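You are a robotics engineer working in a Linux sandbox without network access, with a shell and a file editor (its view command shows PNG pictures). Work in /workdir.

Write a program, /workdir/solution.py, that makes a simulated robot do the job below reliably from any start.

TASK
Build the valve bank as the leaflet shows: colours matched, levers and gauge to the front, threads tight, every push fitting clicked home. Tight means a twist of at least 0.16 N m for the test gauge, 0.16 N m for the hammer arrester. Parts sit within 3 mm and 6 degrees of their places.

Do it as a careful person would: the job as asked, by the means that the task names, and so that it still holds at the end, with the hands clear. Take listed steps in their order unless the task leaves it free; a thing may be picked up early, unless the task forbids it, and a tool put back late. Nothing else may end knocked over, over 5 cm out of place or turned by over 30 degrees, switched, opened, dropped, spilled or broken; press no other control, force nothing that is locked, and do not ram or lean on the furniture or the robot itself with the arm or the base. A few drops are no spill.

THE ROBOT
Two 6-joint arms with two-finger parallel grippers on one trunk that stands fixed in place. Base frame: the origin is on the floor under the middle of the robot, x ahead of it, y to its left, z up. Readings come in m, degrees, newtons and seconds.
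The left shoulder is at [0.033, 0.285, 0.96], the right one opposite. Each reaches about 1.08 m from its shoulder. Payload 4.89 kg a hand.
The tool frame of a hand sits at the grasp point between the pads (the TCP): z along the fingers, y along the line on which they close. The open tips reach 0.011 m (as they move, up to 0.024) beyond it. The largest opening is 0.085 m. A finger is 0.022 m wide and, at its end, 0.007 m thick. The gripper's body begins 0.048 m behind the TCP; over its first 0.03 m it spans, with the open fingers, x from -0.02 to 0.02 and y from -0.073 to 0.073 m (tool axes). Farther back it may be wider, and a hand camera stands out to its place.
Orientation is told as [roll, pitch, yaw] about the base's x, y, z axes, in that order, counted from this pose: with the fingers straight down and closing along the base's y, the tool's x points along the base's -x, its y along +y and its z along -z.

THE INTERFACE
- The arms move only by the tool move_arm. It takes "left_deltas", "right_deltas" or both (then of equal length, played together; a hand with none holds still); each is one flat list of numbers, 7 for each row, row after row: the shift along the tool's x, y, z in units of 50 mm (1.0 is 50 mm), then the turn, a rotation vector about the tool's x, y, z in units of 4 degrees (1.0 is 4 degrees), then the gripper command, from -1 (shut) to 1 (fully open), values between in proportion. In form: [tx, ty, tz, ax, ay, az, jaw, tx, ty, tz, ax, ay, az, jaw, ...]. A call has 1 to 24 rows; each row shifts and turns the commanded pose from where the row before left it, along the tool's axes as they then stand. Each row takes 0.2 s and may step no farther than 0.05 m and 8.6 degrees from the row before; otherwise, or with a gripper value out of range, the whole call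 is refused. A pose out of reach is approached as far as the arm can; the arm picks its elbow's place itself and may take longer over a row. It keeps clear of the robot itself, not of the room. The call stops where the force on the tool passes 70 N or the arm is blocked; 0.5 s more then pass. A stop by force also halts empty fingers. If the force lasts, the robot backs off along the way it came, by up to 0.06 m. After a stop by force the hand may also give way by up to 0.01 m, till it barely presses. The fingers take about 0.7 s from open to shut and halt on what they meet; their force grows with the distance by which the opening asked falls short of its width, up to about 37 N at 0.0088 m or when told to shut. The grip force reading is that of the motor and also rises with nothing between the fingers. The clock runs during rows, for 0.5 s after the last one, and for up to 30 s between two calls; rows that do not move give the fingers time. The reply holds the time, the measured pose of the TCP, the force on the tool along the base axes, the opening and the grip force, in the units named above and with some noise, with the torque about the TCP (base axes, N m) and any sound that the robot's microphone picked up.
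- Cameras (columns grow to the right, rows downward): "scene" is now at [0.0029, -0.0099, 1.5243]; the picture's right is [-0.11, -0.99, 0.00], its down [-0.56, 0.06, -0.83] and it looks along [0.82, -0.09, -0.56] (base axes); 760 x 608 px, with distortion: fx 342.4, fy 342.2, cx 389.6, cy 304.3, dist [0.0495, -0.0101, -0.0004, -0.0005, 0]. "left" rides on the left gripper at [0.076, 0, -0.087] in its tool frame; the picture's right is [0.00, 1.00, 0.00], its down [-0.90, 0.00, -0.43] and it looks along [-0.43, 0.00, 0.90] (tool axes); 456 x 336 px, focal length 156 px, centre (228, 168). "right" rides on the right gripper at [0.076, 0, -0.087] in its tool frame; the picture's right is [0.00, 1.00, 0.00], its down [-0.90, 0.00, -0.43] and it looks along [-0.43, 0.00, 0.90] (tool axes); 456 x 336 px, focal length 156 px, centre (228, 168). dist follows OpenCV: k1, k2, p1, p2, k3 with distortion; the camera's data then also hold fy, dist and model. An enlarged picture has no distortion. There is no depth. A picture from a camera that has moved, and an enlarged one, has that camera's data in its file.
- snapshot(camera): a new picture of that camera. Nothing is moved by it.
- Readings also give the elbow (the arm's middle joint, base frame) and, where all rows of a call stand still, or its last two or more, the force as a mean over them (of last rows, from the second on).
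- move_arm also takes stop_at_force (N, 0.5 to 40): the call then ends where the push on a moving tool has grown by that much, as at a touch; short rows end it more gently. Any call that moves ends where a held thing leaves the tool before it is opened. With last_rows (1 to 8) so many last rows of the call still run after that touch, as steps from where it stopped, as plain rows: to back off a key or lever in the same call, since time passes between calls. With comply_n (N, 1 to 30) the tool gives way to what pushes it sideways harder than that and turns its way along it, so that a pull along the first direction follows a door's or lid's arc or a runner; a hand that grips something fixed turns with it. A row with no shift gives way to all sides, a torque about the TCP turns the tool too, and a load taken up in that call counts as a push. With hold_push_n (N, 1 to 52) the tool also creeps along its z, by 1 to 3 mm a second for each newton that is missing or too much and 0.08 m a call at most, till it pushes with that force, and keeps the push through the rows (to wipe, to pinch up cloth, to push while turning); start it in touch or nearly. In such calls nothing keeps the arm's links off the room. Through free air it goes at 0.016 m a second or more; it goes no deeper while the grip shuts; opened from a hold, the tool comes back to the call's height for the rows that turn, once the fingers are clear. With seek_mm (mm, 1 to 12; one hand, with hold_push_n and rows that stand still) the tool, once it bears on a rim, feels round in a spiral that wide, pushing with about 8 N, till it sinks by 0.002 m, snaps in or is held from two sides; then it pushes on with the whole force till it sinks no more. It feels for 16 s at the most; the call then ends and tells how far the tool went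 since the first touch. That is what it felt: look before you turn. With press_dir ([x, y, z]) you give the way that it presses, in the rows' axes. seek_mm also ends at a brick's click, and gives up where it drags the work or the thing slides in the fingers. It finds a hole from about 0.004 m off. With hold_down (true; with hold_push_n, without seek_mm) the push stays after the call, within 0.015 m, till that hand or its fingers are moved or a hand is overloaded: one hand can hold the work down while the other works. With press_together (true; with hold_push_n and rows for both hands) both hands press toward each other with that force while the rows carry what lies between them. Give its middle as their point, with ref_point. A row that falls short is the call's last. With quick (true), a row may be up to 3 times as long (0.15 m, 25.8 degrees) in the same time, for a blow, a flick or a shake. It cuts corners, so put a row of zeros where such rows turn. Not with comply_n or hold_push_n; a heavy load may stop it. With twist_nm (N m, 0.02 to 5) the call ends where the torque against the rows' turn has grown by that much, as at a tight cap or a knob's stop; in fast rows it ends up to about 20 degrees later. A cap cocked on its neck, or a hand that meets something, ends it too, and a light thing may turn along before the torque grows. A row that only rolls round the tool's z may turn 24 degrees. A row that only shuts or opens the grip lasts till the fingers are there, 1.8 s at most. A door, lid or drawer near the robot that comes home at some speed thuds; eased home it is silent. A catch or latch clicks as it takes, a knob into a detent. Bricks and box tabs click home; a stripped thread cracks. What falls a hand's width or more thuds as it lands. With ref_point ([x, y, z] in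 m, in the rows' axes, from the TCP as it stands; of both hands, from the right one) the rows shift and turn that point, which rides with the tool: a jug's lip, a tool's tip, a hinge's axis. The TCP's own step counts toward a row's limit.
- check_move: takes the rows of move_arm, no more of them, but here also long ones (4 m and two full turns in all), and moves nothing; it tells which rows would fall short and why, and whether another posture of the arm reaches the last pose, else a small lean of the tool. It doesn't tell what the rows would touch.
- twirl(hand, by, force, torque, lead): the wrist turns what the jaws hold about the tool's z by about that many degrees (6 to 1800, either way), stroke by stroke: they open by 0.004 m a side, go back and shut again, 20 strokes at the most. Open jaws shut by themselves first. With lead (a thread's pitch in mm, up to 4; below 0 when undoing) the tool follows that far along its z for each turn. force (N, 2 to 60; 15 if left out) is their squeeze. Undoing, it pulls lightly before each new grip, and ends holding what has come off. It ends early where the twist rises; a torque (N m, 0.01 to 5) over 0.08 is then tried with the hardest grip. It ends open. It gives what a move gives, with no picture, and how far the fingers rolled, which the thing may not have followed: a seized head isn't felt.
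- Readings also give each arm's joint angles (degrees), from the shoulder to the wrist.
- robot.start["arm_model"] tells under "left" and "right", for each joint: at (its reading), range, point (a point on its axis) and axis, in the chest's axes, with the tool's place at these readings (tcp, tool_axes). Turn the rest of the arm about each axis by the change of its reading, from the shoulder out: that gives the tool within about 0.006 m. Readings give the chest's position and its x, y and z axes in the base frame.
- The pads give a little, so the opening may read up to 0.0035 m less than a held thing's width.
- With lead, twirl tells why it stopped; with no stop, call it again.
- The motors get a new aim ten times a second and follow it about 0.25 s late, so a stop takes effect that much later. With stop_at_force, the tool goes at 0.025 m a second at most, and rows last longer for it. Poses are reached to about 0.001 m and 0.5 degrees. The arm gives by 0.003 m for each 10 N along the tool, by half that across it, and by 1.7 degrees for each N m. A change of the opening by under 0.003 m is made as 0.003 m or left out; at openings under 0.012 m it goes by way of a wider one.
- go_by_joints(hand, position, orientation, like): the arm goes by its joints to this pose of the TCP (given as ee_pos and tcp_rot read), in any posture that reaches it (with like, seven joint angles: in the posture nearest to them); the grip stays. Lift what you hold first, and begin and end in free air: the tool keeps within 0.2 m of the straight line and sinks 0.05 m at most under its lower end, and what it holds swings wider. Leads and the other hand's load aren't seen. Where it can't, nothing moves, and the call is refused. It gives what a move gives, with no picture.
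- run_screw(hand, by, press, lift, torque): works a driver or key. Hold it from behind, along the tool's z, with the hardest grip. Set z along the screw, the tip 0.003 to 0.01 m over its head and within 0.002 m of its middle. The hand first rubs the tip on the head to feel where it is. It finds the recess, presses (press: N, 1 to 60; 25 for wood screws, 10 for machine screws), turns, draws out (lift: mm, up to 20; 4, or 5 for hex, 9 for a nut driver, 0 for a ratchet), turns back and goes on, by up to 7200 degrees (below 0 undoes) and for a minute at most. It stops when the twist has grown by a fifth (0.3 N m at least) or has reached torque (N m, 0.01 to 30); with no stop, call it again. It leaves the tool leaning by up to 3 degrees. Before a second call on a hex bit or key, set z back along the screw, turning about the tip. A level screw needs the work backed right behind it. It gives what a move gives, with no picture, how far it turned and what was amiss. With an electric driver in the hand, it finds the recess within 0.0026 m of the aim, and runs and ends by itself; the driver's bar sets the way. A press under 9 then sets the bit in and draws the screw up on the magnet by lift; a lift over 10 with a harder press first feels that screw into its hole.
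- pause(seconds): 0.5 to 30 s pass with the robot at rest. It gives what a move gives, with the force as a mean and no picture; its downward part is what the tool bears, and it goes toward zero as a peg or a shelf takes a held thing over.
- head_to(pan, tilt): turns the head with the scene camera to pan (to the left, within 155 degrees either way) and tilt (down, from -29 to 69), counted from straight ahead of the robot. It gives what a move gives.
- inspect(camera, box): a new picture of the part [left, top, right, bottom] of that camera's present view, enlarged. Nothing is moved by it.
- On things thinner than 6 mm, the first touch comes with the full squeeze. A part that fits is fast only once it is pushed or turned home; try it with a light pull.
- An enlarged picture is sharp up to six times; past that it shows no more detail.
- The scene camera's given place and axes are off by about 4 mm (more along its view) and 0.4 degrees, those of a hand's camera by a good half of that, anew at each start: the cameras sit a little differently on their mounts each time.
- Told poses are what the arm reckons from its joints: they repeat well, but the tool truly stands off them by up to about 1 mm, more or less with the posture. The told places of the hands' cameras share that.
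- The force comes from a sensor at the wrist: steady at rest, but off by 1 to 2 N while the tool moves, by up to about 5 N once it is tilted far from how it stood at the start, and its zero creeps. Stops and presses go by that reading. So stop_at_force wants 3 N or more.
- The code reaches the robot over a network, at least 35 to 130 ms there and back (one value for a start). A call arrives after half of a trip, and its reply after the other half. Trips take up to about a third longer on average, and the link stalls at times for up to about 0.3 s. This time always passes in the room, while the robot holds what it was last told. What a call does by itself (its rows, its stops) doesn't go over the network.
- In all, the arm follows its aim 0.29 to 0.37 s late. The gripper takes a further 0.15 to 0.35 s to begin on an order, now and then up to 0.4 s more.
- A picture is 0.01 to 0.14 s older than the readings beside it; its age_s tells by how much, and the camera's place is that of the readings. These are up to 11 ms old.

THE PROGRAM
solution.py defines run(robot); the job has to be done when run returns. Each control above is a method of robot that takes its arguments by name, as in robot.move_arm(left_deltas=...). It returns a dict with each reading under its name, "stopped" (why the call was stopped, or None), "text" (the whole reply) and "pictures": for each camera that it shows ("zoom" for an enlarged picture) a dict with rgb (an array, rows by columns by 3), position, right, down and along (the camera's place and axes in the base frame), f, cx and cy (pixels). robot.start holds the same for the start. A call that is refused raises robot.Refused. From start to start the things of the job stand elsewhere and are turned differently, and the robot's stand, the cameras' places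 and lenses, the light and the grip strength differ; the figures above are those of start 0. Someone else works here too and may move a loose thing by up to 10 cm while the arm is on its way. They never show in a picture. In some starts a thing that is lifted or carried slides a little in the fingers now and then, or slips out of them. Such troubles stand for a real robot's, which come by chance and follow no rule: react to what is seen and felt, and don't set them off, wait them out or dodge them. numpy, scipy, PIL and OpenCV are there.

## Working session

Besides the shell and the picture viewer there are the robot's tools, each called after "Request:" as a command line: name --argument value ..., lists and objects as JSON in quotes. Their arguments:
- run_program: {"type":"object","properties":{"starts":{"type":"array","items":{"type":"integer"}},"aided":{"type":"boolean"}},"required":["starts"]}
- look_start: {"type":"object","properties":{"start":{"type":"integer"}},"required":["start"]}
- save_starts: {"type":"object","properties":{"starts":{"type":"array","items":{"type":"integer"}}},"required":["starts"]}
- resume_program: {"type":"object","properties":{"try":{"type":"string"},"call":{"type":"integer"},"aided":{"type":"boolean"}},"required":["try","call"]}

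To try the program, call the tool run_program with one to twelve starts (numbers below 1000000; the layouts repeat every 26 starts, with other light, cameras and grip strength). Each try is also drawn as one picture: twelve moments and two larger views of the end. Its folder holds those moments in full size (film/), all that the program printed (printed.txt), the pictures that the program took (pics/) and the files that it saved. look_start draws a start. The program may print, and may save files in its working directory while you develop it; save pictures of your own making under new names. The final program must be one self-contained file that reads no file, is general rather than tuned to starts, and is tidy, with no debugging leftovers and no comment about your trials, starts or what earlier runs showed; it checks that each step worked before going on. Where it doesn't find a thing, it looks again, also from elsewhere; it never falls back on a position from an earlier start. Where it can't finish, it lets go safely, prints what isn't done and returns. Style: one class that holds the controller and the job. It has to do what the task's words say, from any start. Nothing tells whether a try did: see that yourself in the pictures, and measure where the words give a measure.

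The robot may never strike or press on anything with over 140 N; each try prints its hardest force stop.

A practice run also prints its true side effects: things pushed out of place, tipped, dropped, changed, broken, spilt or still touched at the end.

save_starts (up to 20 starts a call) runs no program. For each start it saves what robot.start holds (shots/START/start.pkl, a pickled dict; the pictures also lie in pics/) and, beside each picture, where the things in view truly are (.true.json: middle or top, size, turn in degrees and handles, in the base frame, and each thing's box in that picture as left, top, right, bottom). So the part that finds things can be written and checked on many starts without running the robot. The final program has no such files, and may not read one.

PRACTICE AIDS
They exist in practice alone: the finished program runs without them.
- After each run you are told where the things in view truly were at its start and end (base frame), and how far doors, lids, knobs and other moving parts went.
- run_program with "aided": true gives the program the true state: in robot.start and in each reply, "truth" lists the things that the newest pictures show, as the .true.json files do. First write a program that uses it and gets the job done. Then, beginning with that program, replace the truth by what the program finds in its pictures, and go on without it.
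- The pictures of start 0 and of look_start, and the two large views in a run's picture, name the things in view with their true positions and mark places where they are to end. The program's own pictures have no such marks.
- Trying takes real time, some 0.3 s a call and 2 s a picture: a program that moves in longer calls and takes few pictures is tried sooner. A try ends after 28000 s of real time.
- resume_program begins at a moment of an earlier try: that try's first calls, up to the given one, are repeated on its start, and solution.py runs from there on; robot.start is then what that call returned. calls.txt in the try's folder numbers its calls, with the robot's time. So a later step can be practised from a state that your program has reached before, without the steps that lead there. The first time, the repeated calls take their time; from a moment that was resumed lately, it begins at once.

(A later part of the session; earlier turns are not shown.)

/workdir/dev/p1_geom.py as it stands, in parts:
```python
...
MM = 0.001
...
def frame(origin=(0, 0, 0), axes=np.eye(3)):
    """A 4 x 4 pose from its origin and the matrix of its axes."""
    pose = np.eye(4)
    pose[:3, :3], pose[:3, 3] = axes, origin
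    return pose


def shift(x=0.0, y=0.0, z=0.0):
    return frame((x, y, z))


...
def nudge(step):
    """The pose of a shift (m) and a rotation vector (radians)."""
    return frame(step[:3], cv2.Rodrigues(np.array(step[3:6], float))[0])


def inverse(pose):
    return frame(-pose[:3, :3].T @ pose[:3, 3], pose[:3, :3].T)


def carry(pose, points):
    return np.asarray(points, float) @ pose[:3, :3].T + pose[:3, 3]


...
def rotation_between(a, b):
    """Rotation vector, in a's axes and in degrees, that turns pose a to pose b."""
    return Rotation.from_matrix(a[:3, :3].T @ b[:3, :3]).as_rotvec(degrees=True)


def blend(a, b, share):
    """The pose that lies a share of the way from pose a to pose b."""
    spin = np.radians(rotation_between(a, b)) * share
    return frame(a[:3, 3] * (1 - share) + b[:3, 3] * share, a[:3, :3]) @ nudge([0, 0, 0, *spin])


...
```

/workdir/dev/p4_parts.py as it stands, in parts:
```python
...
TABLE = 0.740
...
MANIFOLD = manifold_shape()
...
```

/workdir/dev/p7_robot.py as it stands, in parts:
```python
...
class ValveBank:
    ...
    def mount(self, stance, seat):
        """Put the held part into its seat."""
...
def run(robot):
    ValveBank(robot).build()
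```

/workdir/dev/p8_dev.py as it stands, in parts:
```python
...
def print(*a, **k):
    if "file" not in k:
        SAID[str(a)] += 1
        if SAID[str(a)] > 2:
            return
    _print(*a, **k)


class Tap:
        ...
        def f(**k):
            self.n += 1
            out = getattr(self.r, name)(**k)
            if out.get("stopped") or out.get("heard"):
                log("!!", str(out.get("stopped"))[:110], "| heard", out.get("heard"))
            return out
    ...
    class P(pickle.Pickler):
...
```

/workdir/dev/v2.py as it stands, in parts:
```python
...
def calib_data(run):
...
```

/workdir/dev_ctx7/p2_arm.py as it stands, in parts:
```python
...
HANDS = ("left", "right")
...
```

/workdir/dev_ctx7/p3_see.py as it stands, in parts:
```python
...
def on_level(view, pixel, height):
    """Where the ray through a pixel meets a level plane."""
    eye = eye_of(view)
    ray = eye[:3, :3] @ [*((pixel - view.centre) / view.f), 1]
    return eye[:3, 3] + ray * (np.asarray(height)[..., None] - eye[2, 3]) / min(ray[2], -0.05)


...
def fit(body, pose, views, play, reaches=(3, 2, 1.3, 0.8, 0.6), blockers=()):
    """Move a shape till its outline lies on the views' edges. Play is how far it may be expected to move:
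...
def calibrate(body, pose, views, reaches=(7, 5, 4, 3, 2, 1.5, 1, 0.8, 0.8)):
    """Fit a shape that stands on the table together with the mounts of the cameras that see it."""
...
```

View /workdir/pics/m.png

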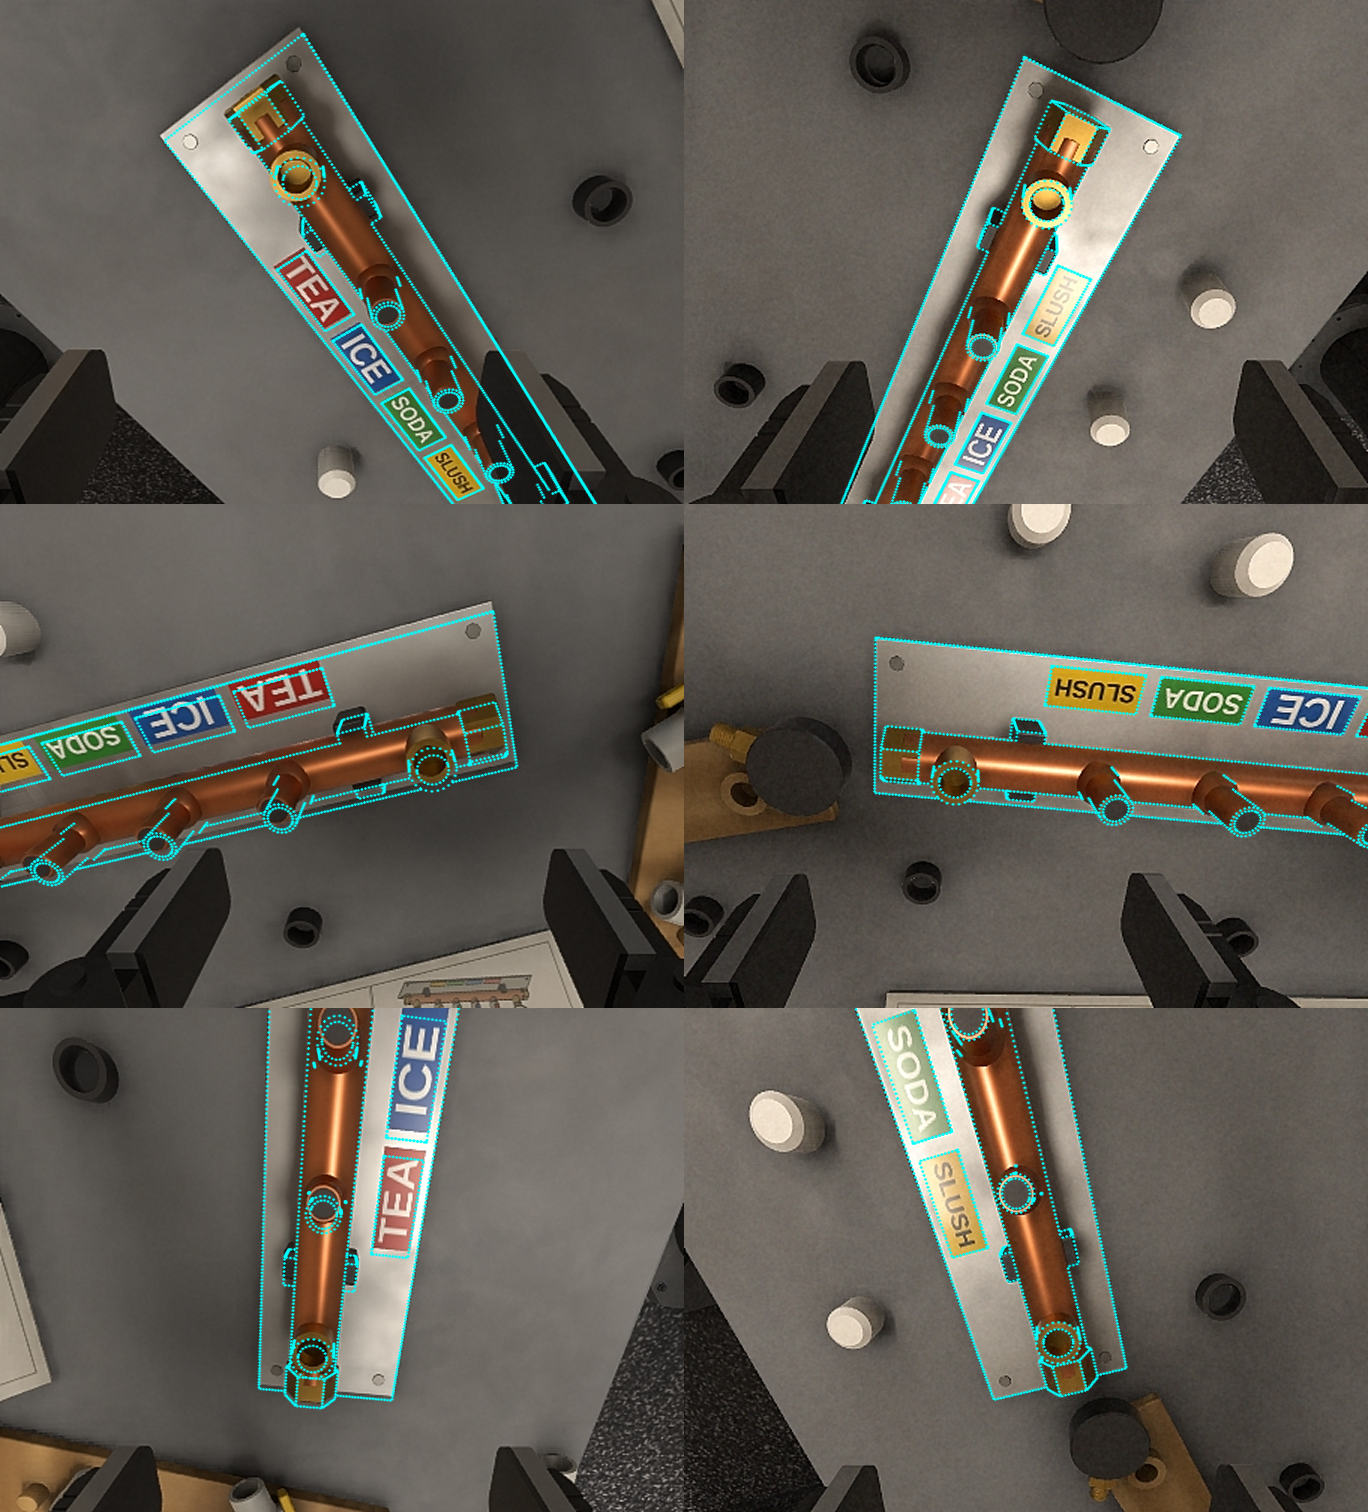

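```bash
cd /workdir/dev; cat > v3.py <<'E'
from v2 import *
S,C,ov,views,rough=calib_data('035_start162')
guesses=[shift(x*MM,y*MM)@rough for x,y in itertools.product((-16,-8,0,8,16),repeat=2)]
t0=time.process_time()
pose=max((fit(MANIFOLD,g,views,[20,20,0.01,0.01,0.01,3],(6,4,3)) for g in guesses),key=lambda f:f[1])[0]
print(pose[:3,3],time.process_time()-t0)
for h in HANDS:
  vs=[v for v in views if v.cam==h]
  for off in itertools.product((0,-4,4),repeat=3):
    t0=time.process_time()
    C[h].mount=frame(np.multiply(off,MM))
    p,c=calibrate(MANIFOLD,pose,vs,(7,6,5,4,3,2,1.5))
    print(h,off,np.round(c,2),np.round(p[:3,3]*1000,1),np.round(C[h].mount[:3,3]*1000,1),np.round(rotation_between(np.eye(4),C[h].mount),2),round(time.process_time()-t0,2))
E
./py v3.py
```

```text
[ 0.8208 -0.0566  0.74  ] 2.937453342
left (0, 0, 0) [0.86 0.24 0.59] [821.4 -56.1 740. ] [3.2 0.4 1.5] [-0.02 -0.2  -0.14] 0.14
left (0, 0, -4) [0.84 0.25 0.58] [821.4 -55.8 740. ] [3.4 0.1 1.2] [-0.06 -0.26 -0.17] 0.14
left (0, 0, 4) [0.85 0.15 0.61] [821.1 -57.3 740. ] [3.2 1.6 1.8] [ 0.01 -0.14 -0.11] 0.14
left (0, -4, 0) [0.73 0.2  0.53] [822.3 -54.9 740. ] [ 1.7 -3.1 -1.1] [-0.22 -0.06 -0.06] 0.14
left (0, -4, -4) [0.68 0.2  0.49] [822.6 -54.6 740. ] [ 1.5 -3.5 -2.7] [-0.16 -0.07 -0.06] 0.14
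left (0, -4, 4) [0.74 0.21 0.51] [821.8 -55.5 740. ] [-0.5 -4.2  3.3] [-0.59  0.48  0.23] 0.14
left (0, 4, 0) [0.85 0.77 0.81] [820.1 -59.8 740. ] [3.8 3.1 3.1] [-0.16 -0.13 -0.12] 0.14
left (0, 4, -4) [0.68 0.42 0.6 ] [820.2 -59.  740. ] [ 5.2  3.8 -0.2] [-0.04 -0.45 -0.29] 0.16
left (0, 4, 4) [0.87 0.88 0.9 ] [820.  -60.1 740. ] [3.  2.9 3.8] [-0.19  0.05 -0.03] 0.15
left (-4, 0, 0) [0.7  0.28 0.26] [819.  -55.2 740. ] [-2.5 -1.3 -0.4] [-0.22  0.28  0.17] 0.14
left (-4, 0, -4) [0.63 0.19 0.28] [819.1 -56.1 740. ] [-1.7 -1.1 -3.2] [-0.13  0.08  0.06] 0.14
left (-4, 0, 4) [0.83 0.28 0.25] [819.4 -54.  740. ] [-1.7 -1.2  2. ] [-0.15  0.18  0.11] 0.14
left (-4, -4, 0) [0.55 0.21 0.27] [820.2 -58.1 740. ] [-3.6 -3.4 -5. ] [0.04 0.23 0.16] 0.14
left (-4, -4, -4) [0.51 0.2  0.26] [820.1 -57.2 740. ] [-3.8 -3.1 -7.7] [0.06 0.26 0.18] 0.14
left (-4, -4, 4) [0.61 0.22 0.26] [820.4 -58.  740. ] [-2.2 -1.7 -2.4] [ 0.35 -0.04  0.01] 0.14
left (-4, 4, 0) [0.31 0.42 0.31] [821.1 -57.2 740. ] [0.9 4.8 2.9] [-0.21 -0.77 -0.37] 0.13
left (-4, 4, -4) [0.29 0.3  0.26] [822.  -56.1 740. ] [ 2.1  7.5 -2.5] [ 0.45 -1.07 -0.54] 0.13
left (-4, 4, 4) [0.3  0.57 0.32] [820.7 -57.9 740. ] [-0.7  5.1  4.3] [-0.12 -0.4  -0.18] 0.13
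left (4, 0, 0) [0.8  0.32 0.61] [820.5 -59.1 740. ] [5.2 3.  1.4] [-0.07 -0.43 -0.28] 0.13
left (4, 0, -4) [0.76 0.23 0.54] [821.4 -57.1 740. ] [ 5.9  1.6 -0.4] [ 0.06 -0.7  -0.42] 0.14
left (4, 0, 4) [0.88 0.87 0.9 ] [820.  -60.1 740. ] [3.  2.9 3.8] [-0.2   0.05 -0.03] 0.14
left (4, -4, 0) [0.83 0.19 0.49] [822. -55. 740.] [ 2.5 -3.2  1.8] [-0.41 -0.12 -0.1 ] 0.14
left (4, -4, -4) [0.77 0.22 0.52] [822.5 -54.2 740. ] [ 3.  -2.5 -0.9] [-0.11 -0.3  -0.19] 0.14
left (4, -4, 4) [0.82 0.18 0.53] [821.5 -55.9 740. ] [ 1.8 -2.5  2.9] [-0.44  0.07  0.  ] 0.14
left (4, 4, 0) [0.88 0.88 0.9 ] [820. -60. 740.] [3.  2.9 3.8] [-0.2   0.04 -0.03] 0.14
left (4, 4, -4) [0.75 0.7  0.76] [820.  -59.5 740. ] [3.7 2.5 2. ] [-0.35 -0.09 -0.1 ] 0.14
left (4, 4, 4) [0.87 0.88 0.9 ] [820.  -60.1 740. ] [3.  2.9 3.9] [-0.2   0.05 -0.02] 0.14
right (0, 0, 0) [0.88 0.88 0.91] [820.3 -59.8 740. ] [-0.5 -1.5  2.9] [-0.03 -0.    0.01] 0.14
right (0, 0, -4) [0.88 0.88 0.91] [820.3 -59.8 740. ] [-0.5 -1.5  2.9] [-0.03  0.    0.01] 0.13
right (0, 0, 4) [0.88 0.88 0.91] [820.3 -59.8 740. ] [-0.5 -1.5  2.9] [-0.03  0.    0.01] 0.14
right (0, -4, 0) [0.88 0.88 0.91] [820.3 -59.8 740. ] [-0.5 -1.5  2.9] [-0.03 -0.    0.01] 0.13
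right (0, -4, -4) [0.88 0.88 0.91] [820.3 -59.8 740. ] [-0.5 -1.5  2.8] [-0.03 -0.01  0.01] 0.13
right (0, -4, 4) [0.88 0.88 0.91] [820.3 -59.8 740. ] [-0.5 -1.5  2.9] [-0.03 -0.    0.01] 0.13
right (0, 4, 0) [0.88 0.88 0.91] [820.3 -59.8 740. ] [-0.5 -1.5  2.9] [-0.03  0.    0.01] 0.13
right (0, 4, -4) [0.88 0.88 0.91] [820.3 -59.8 740. ] [-0.5 -1.5  2.9] [-0.03 -0.    0.01] 0.13
right (0, 4, 4) [0.83 0.26 0.64] [819.2 -57.8 740. ] [-1.4  2.3  3.6] [0.23 0.17 0.09] 0.13
right (-4, 0, 0) [0.88 0.88 0.91] [820.3 -59.8 740. ] [-0.5 -1.5  2.9] [-0.03  0.    0.01] 0.13
right (-4, 0, -4) [0.88 0.88 0.91] [820.3 -59.8 740. ] [-0.5 -1.5  2.9] [-0.03  0.    0.01] 0.13
right (-4, 0, 4) [0.88 0.88 0.91] [820.3 -59.8 740. ] [-0.5 -1.5  2.9] [-0.03 -0.    0.01] 0.13
right (-4, -4, 0) [0.88 0.88 0.91] [820.3 -59.8 740. ] [-0.5 -1.5  2.9] [-0.03  0.    0.01] 0.13
right (-4, -4, -4) [0.85 0.86 0.91] [820.3 -59.7 740. ] [-0.5 -1.6  2.8] [-0.06  0.01  0.02] 0.14
right (-4, -4, 4) [0.88 0.88 0.91] [820.3 -59.8 740. ] [-0.5 -1.5  2.9] [-0.03  0.    0.01] 0.13
right (-4, 4, 0) [0.87 0.26 0.67] [819.6 -57.9 740. ] [-1.9  1.3  3.3] [0.12 0.26 0.15] 0.14
right (-4, 4, -4) [0.88 0.88 0.91] [820.3 -59.8 740. ] [-0.5 -1.5  2.9] [-0.03 -0.    0.01] 0.14
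right (-4, 4, 4) [0.87 0.3  0.63] [819.1 -56.4 740. ] [-2.6  2.7  3.7] [0.11 0.36 0.21] 0.13
right (4, 0, 0) [0.88 0.88 0.91] [820.3 -59.8 740. ] [-0.5 -1.5  2.9] [-0.03 -0.    0.01] 0.13
right (4, 0, -4) [0.88 0.87 0.91] [820.3 -59.8 740. ] [-0.5 -1.5  2.9] [-0.03 -0.    0.01] 0.13
right (4, 0, 4) [0.88 0.88 0.91] [820.3 -59.8 740. ] [-0.4 -1.5  2.9] [-0.03 -0.01  0.01] 0.13
right (4, -4, 0) [0.81 0.88 0.83] [820.3 -59.6 740. ] [-0.2 -1.5  2.7] [-0.03 -0.05 -0.02] 0.13
right (4, -4, -4) [0.62 0.36 0.51] [820.4 -57.4 740. ] [-0.5 -0.7 -3.6] [0.19 0.09 0.05] 0.14
right (4, -4, 4) [0.84 0.88 0.87] [820.3 -59.7 740. ] [-0.3 -1.5  2.8] [-0.03 -0.03 -0.01] 0.13
right (4, 4, 0) [0.33 0.72 0.66] [822.5 -58.  740. ] [ 0.1 -0.4  3.2] [-0.28  0.4   0.19] 0.13
right (4, 4, -4) [0.32 0.57 0.67] [822.2 -58.8 740. ] [-0.8 -2.   0.3] [-0.73  0.55  0.27] 0.13
right (4, 4, 4) [0.29 0.68 0.59] [822.9 -57.1 740. ] [ 2.2 -0.9  4.4] [-0.49  0.03 -0.01] 0.13
```

```bash
cd /workdir/dev; cp -r /workdir/dev /workdir/dev_ctx8; cat >> p3_see.py <<'E'


def calibrate_widely(body, pose, views):
    """Calibrate the camera of some views from many first guesses. Gives the shape's pose by the best of them."""
    camera, tries = views[0].camera, []
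    for _ in range(3):
        mount = camera.mount
        for offset in itertools.product((0, -4 * MM, 4 * MM), repeat=3):
            camera.mount = mount @ frame(offset)
            found, confirmed = calibrate(body, pose, views, (7, 6, 5, 4, 3, 2, 1.5))
            tries.append((np.mean(confirmed), found, camera.mount))
        confirmed, pose, camera.mount = max(tries, key=lambda t: t[0])
        if confirmed > 0.8:
            break
    return pose
E
cat > v4.py <<'E'
from v2 import *
from multiprocessing import Pool
def whole(C,ov,views,rough):
    guesses=[shift(x*MM,y*MM)@rough for x,y in itertools.product((-16,-8,0,8,16),repeat=2)]
    pose=max((fit(MANIFOLD,g,views,[20,20,0.01,0.01,0.01,3],(6,4,3)) for g in guesses),key=lambda f:f[1])[0]
    for h in HANDS:
        pose=calibrate_widely(MANIFOLD,pose,[v for v in views if v.cam==h])
    return calibrate(MANIFOLD,pose,views,(2,1.5,1,0.8))
def job(run):
    S,C,ov,views,rough=calib_data(run)
    t0=time.process_time()
    site,conf=whole(C,ov,views,rough)
    out=[f"{run} {np.round(site[:3,3]*1000,1)} {np.round(conf,2)} t{time.process_time()-t0:.0f}"]
    true={h:C[h].mount for h in HANDS}; told=[v.told for v in views]
    rng=np.random.default_rng(int(run[-3:]))
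    for k in range(4):
        M={h:nudge(rng.normal(size=6)*[2.8e-3,2.8e-3,4.5e-3,.005,.005,.005]) for h in HANDS}
        for v,t in zip(views,told): v.told=t@true[v.cam]@inverse(M[v.cam])
        for h in HANDS: C[h].mount=np.eye(4)
        s,c=whole(C,ov,views,shift(*(rng.normal(size=2)*6e-3))@site)
        e=max(np.linalg.norm((inverse(C[h].mount)@M[h])[:3,3]) for h in HANDS)*1000
        if e>0.6 or min(c)<min(conf)-0.05: out.append(f"   BAD e{e:.1f} {np.round(c,2)} {[np.round(M[h][:3,3]*1000,1) for h in HANDS]}")
    return '\n'.join(out)
if __name__=='__main__':
    runs=[os.path.basename(r) for r in sorted(glob.glob('/workdir/runs/03[05]_start*'))]
    with Pool(os.cpu_count()) as P:
        for o in P.imap(job,runs): print(o,flush=True)
E
nproc; timeout 570 ./py v4.py
```

```text
2
030_start120 [820.1 -11.4 740. ] [0.68 0.79 0.71 0.83 0.7  0.89] t10
   BAD e0.7 [0.66 0.8  0.68 0.83 0.68 0.88] [array([-1.8,  2.6,  0.2]), array([-1.2,  4.1, -3.5])]
   BAD e9.1 [0.22 0.81 0.25 0.84 0.24 0.88] [array([-1.7,  3.6,  0.4]), array([-2.6, -0.8, -1. ])]
   BAD e1.2 [0.37 0.8  0.41 0.83 0.28 0.88] [array([ 3.7, -3.1,  2.4]), array([-0.7,  0.7, -0.3])]
030_start121 [819.5 -60.1 740. ] [0.79 0.81 0.8  0.85 0.88 0.87] t10
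   BAD e8.5 [0.23 0.84 0.16 0.87 0.2  0.85] [array([-3.9,  3.7, -0.1]), array([-3.8, -0.6, -1.4])]
030_start122 [819.9 -10.3 740. ] [0.71 0.85 0.65 0.85 0.5  0.86] t10
   BAD e0.9 [0.85 0.84 0.77 0.84 0.76 0.83] [array([-5. , -1.3,  0.1]), array([-0.6, -0.5, -2.9])]
   BAD e2.0 [0.84 0.85 0.74 0.85 0.72 0.85] [array([-6.1,  0. ,  5.8]), array([-2.5,  3.6,  0.6])]
   BAD e1.6 [0.85 0.84 0.76 0.84 0.76 0.84] [array([ 0.8, -3.7,  1.3]), array([  2.1,   3.1, -10. ])]
   BAD e0.7 [0.39 0.86 0.45 0.86 0.24 0.89] [array([-2.2,  1.3, -3.6]), array([-0.8,  1.4,  3.1])]
030_start123 [820.1  -8.3 740. ] [0.64 0.81 0.59 0.87 0.59 0.85] t10
   BAD e1.0 [0.44 0.81 0.43 0.87 0.44 0.85] [array([-2.8, -1. ,  5.8]), array([-1.8,  1.5, -1.4])]
   BAD e0.6 [0.64 0.81 0.61 0.87 0.62 0.85] [array([2.8, 0.4, 6.9]), array([-6.2,  2.3,  6.9])]
   BAD e1.0 [0.43 0.81 0.31 0.87 0.42 0.85] [array([ 1.1,  0. , -1.6]), array([-1. ,  0.5,  3.9])]
030_start124 [819.9  -9.9 740. ] [0.83 0.84 0.81 0.82 0.8  0.85] t9
   BAD e1.4 [0.6  0.58 0.53 0.54 0.61 0.55] [array([-3.4, -5. , -4.5]), array([-3.1,  4.1,  3.2])]
030_start125 [820.  -10.2 740. ] [0.82 0.8  0.83 0.85 0.88 0.87] t9
   BAD e9.6 [0.27 0.28 0.28 0.86 0.18 0.6 ] [array([-7. , -7.6, -0.9]), array([-1.4, -3.9, -4.4])]
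030_start126 [820.1  89.6 740. ] [0.8  0.83 0.79 0.82 0.81 0.88] t8
   BAD e12.5 [0.65 0.86 0.46 0.25 0.25 0.23] [array([ 4.7,  3.7, -0.6]), array([ 3.9, -8.4, -3.3])]
030_start127 [820.1 -59.7 740. ] [0.76 0.78 0.76 0.79 0.76 0.82] t8
   BAD e7.7 [0.53 0.8  0.81 0.54 0.24 0.24] [array([-4.5, -5.1,  2.1]), array([ 3.2, -3.6, -1.2])]
   BAD e0.6 [0.51 0.79 0.56 0.8  0.58 0.84] [array([ 0.7, -1.6, -5.7]), array([ 3.3,  4.1, -3.4])]
   BAD e8.1 [0.57 0.55 0.24 0.82 0.11 0.26] [array([-3.6,  2.9, -5.2]), array([8.5, 1. , 0.8])]
030_start128 [820.5  -9.6 740. ] [0.82 0.85 0.78 0.85 0.8  0.79] t9
   BAD e0.8 [0.81 0.85 0.68 0.86 0.78 0.8 ] [array([ 1.9,  0. , -1.6]), array([3.4, 1.8, 4.4])]
030_start129 [869.9 -10.1 740. ] [0.84 0.83 0.86 0.84 0.9  0.89] t9
030_start135 [820.9  40.4 740. ] [0.81 0.8  0.8  0.79 0.87 0.85] t9
   BAD e0.8 [0.4  0.8  0.39 0.82 0.23 0.87] [array([-2.3,  1.8, -2.3]), array([3.3, 1.3, 7. ])]
030_start145 [820.   39.7 740. ] [0.79 0.81 0.79 0.86 0.88 0.86] t9
035_start156 [819.9  -9.1 740. ] [0.69 0.89 0.62 0.85 0.64 0.88] t9
   BAD e0.8 [0.63 0.89 0.59 0.84 0.6  0.88] [array([-0.6,  0.2, -4.7]), array([1.7, 4.6, 6.9])]
035_start157 [819.7  -9.8 740. ] [0.79 0.85 0.81 0.86 0.89 0.89] t9
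   BAD e0.9 [0.42 0.85 0.41 0.86 0.25 0.89] [array([-6.4, -3.5, -8. ]), array([-3. , -0.1,  0.9])]
   BAD e1.0 [0.38 0.85 0.41 0.86 0.26 0.89] [array([-2.4, -1.5,  0. ]), array([-2.6,  3.6, -6.3])]
035_start158 [820.2  89.4 740. ] [0.84 0.86 0.77 0.85 0.87 0.8 ] t9
   BAD e0.6 [0.3  0.87 0.26 0.86 0.25 0.82] [array([ 6.3,  1. , -6.5]), array([ 3.5, -2.3,  0.8])]
   BAD e1.0 [0.48 0.87 0.56 0.86 0.52 0.82] [array([-1.9, -0.9,  3.9]), array([2.9, 0.8, 8.7])]
035_start159 [ 821.1 -110.2  740. ] [0.82 0.77 0.71 0.8  0.82 0.75] t9
   BAD e0.9 [0.45 0.77 0.32 0.82 0.17 0.79] [array([-1.9, -3.3,  3.5]), array([-1.4,  0.6,  4.4])]
035_start160 [ 820.  -109.7  740. ] [0.77 0.84 0.75 0.79 0.78 0.83] t9
035_start162 [820.4 -59.9 740. ] [0.85 0.86 0.85 0.85 0.86 0.87] t9
   BAD e1.4 [0.29 0.86 0.27 0.85 0.26 0.88] [array([-2.4, -0.5,  7.1]), array([-4.9,  2.7, -0.9])]
035_start163 [819.6 -60.3 740. ] [0.82 0.77 0.84 0.81 0.84 0.86] t9
035_start164 [820.4  89.8 740. ] [0.75 0.78 0.73 0.82 0.81 0.78] t9
```

```bash
cd /workdir/dev; cp ../dev_ctx8/p3_see.py p3_see.py; cat >> p3_see.py <<'E'


def calibrate_roughly(body, pose, views):
    """Find a shape on the table in each of one camera's views by itself, and put the differences
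    down to a shift of the camera on its mount. Gives the shape's pose."""
    guesses = [shift(x * MM, y * MM) @ pose for x, y in itertools.product(range(-18, 19, 6), repeat=2)]
    watched = np.mean([on_level(view, view.size / 2, TABLE) for view in views], axis=0)
    rows, shifts = [], []
    for view in views:
        seen = max((fit(body, g, [view], [30, 30, 10, 0.3, 0.3, 1], (6, 4, 3, 2)) for g in guesses), key=lambda f: f[1])[0]
        rows.append(np.hstack([np.eye(3)[:, :2], -view.told[:3, :3]]))
        shifts.append(carry(seen @ inverse(pose), watched) - watched)
    x, y, *mount = np.linalg.lstsq(np.vstack(rows), np.concatenate(shifts), rcond=None)[0]
    views[0].camera.mount = frame(mount)
    return shift(x, y) @ pose
E
python3 - <<'E'
s=open('/workdir/dev/v4.py').read()
a=s.index("    guesses=[shift"); b=s.index("def job")
s=s[:a]+'''    for h in HANDS: C[h].mount=np.eye(4)
    pose=blend(*[calibrate_roughly(MANIFOLD,rough,[v for v in views if v.cam==h]) for h in HANDS],0.5)
    return calibrate(MANIFOLD,pose,views,(6,5,4,3,2,2,1.5,1,0.8))
'''+s[b:]
s=s.replace("range(4)","range(3)")
open('/workdir/dev/v4.py','w').write(s)
E
timeout 570 ./py v4.py
```

```text
030_start120 [820.1 -10.6 740. ] [0.77 0.69 0.82 0.74 0.86 0.82] t7
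030_start121 [819.5 -60.1 740. ] [0.8  0.8  0.81 0.84 0.88 0.86] t6
030_start122 [820.  -10.6 740. ] [0.86 0.81 0.8  0.82 0.81 0.79] t7
   BAD e0.7 [0.85 0.82 0.8  0.82 0.8  0.79] [array([-6.1,  0. ,  5.8]), array([-2.5,  3.6,  0.6])]
   BAD e0.7 [0.86 0.81 0.8  0.82 0.8  0.79] [array([ 0.8, -3.7,  1.3]), array([  2.1,   3.1, -10. ])]
030_start123 [820.1  -9.3 740. ] [0.7  0.72 0.71 0.75 0.63 0.67] t6
   BAD e0.9 [0.7  0.73 0.71 0.76 0.63 0.68] [array([-2.8, -1. ,  5.8]), array([-1.8,  1.5, -1.4])]
030_start124 [819.9  -9.9 740. ] [0.84 0.83 0.82 0.8  0.83 0.84] t6
030_start125 [820.  -10.2 740. ] [0.82 0.8  0.83 0.85 0.88 0.87] t7
030_start126 [820.1  89.6 740. ] [0.81 0.81 0.8  0.81 0.85 0.87] t6
030_start127 [820.1 -59.8 740. ] [0.78 0.75 0.79 0.76 0.83 0.78] t6
030_start128 [820.5  -9.7 740. ] [0.83 0.83 0.81 0.84 0.83 0.76] t6
030_start129 [869.9 -10.1 740. ] [0.84 0.83 0.86 0.84 0.9  0.89] t6
030_start135 [820.9  40.4 740. ] [0.81 0.8  0.81 0.79 0.88 0.84] t6
030_start145 [820.   39.7 740. ] [0.81 0.8  0.8  0.85 0.89 0.85] t6
035_start156 [819.9 -10.4 740. ] [0.85 0.79 0.79 0.68 0.74 0.66] t6
035_start157 [819.7  -9.8 740. ] [0.79 0.85 0.81 0.86 0.89 0.89] t7
035_start158 [820.2  89.4 740. ] [0.84 0.86 0.79 0.85 0.87 0.79] t6
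035_start159 [ 821.1 -110.4  740. ] [0.82 0.76 0.75 0.78 0.84 0.71] t7
035_start160 [ 820.  -109.8  740. ] [0.78 0.83 0.76 0.76 0.81 0.82] t7
035_start162 [820.4 -59.9 740. ] [0.85 0.86 0.85 0.85 0.86 0.87] t7
035_start163 [819.6 -60.3 740. ] [0.82 0.77 0.84 0.81 0.85 0.86] t6
035_start164 [820.4  89.6 740. ] [0.77 0.73 0.76 0.81 0.87 0.73] t7
035_start165 [820.2 -10.5 740. ] [0.81 0.68 0.82 0.74 0.87 0.82] t6
035_start166 [ 820.1 -110.4  740. ] [0.87 0.87 0.85 0.87 0.89 0.88] t6
035_start167 [820.  -10.1 740. ] [0.82 0.87 0.79 0.85 0.88 0.85] t6
035_start168 [820.   -9.8 740. ] [0.86 0.81 0.86 0.84 0.88 0.88] t7
```

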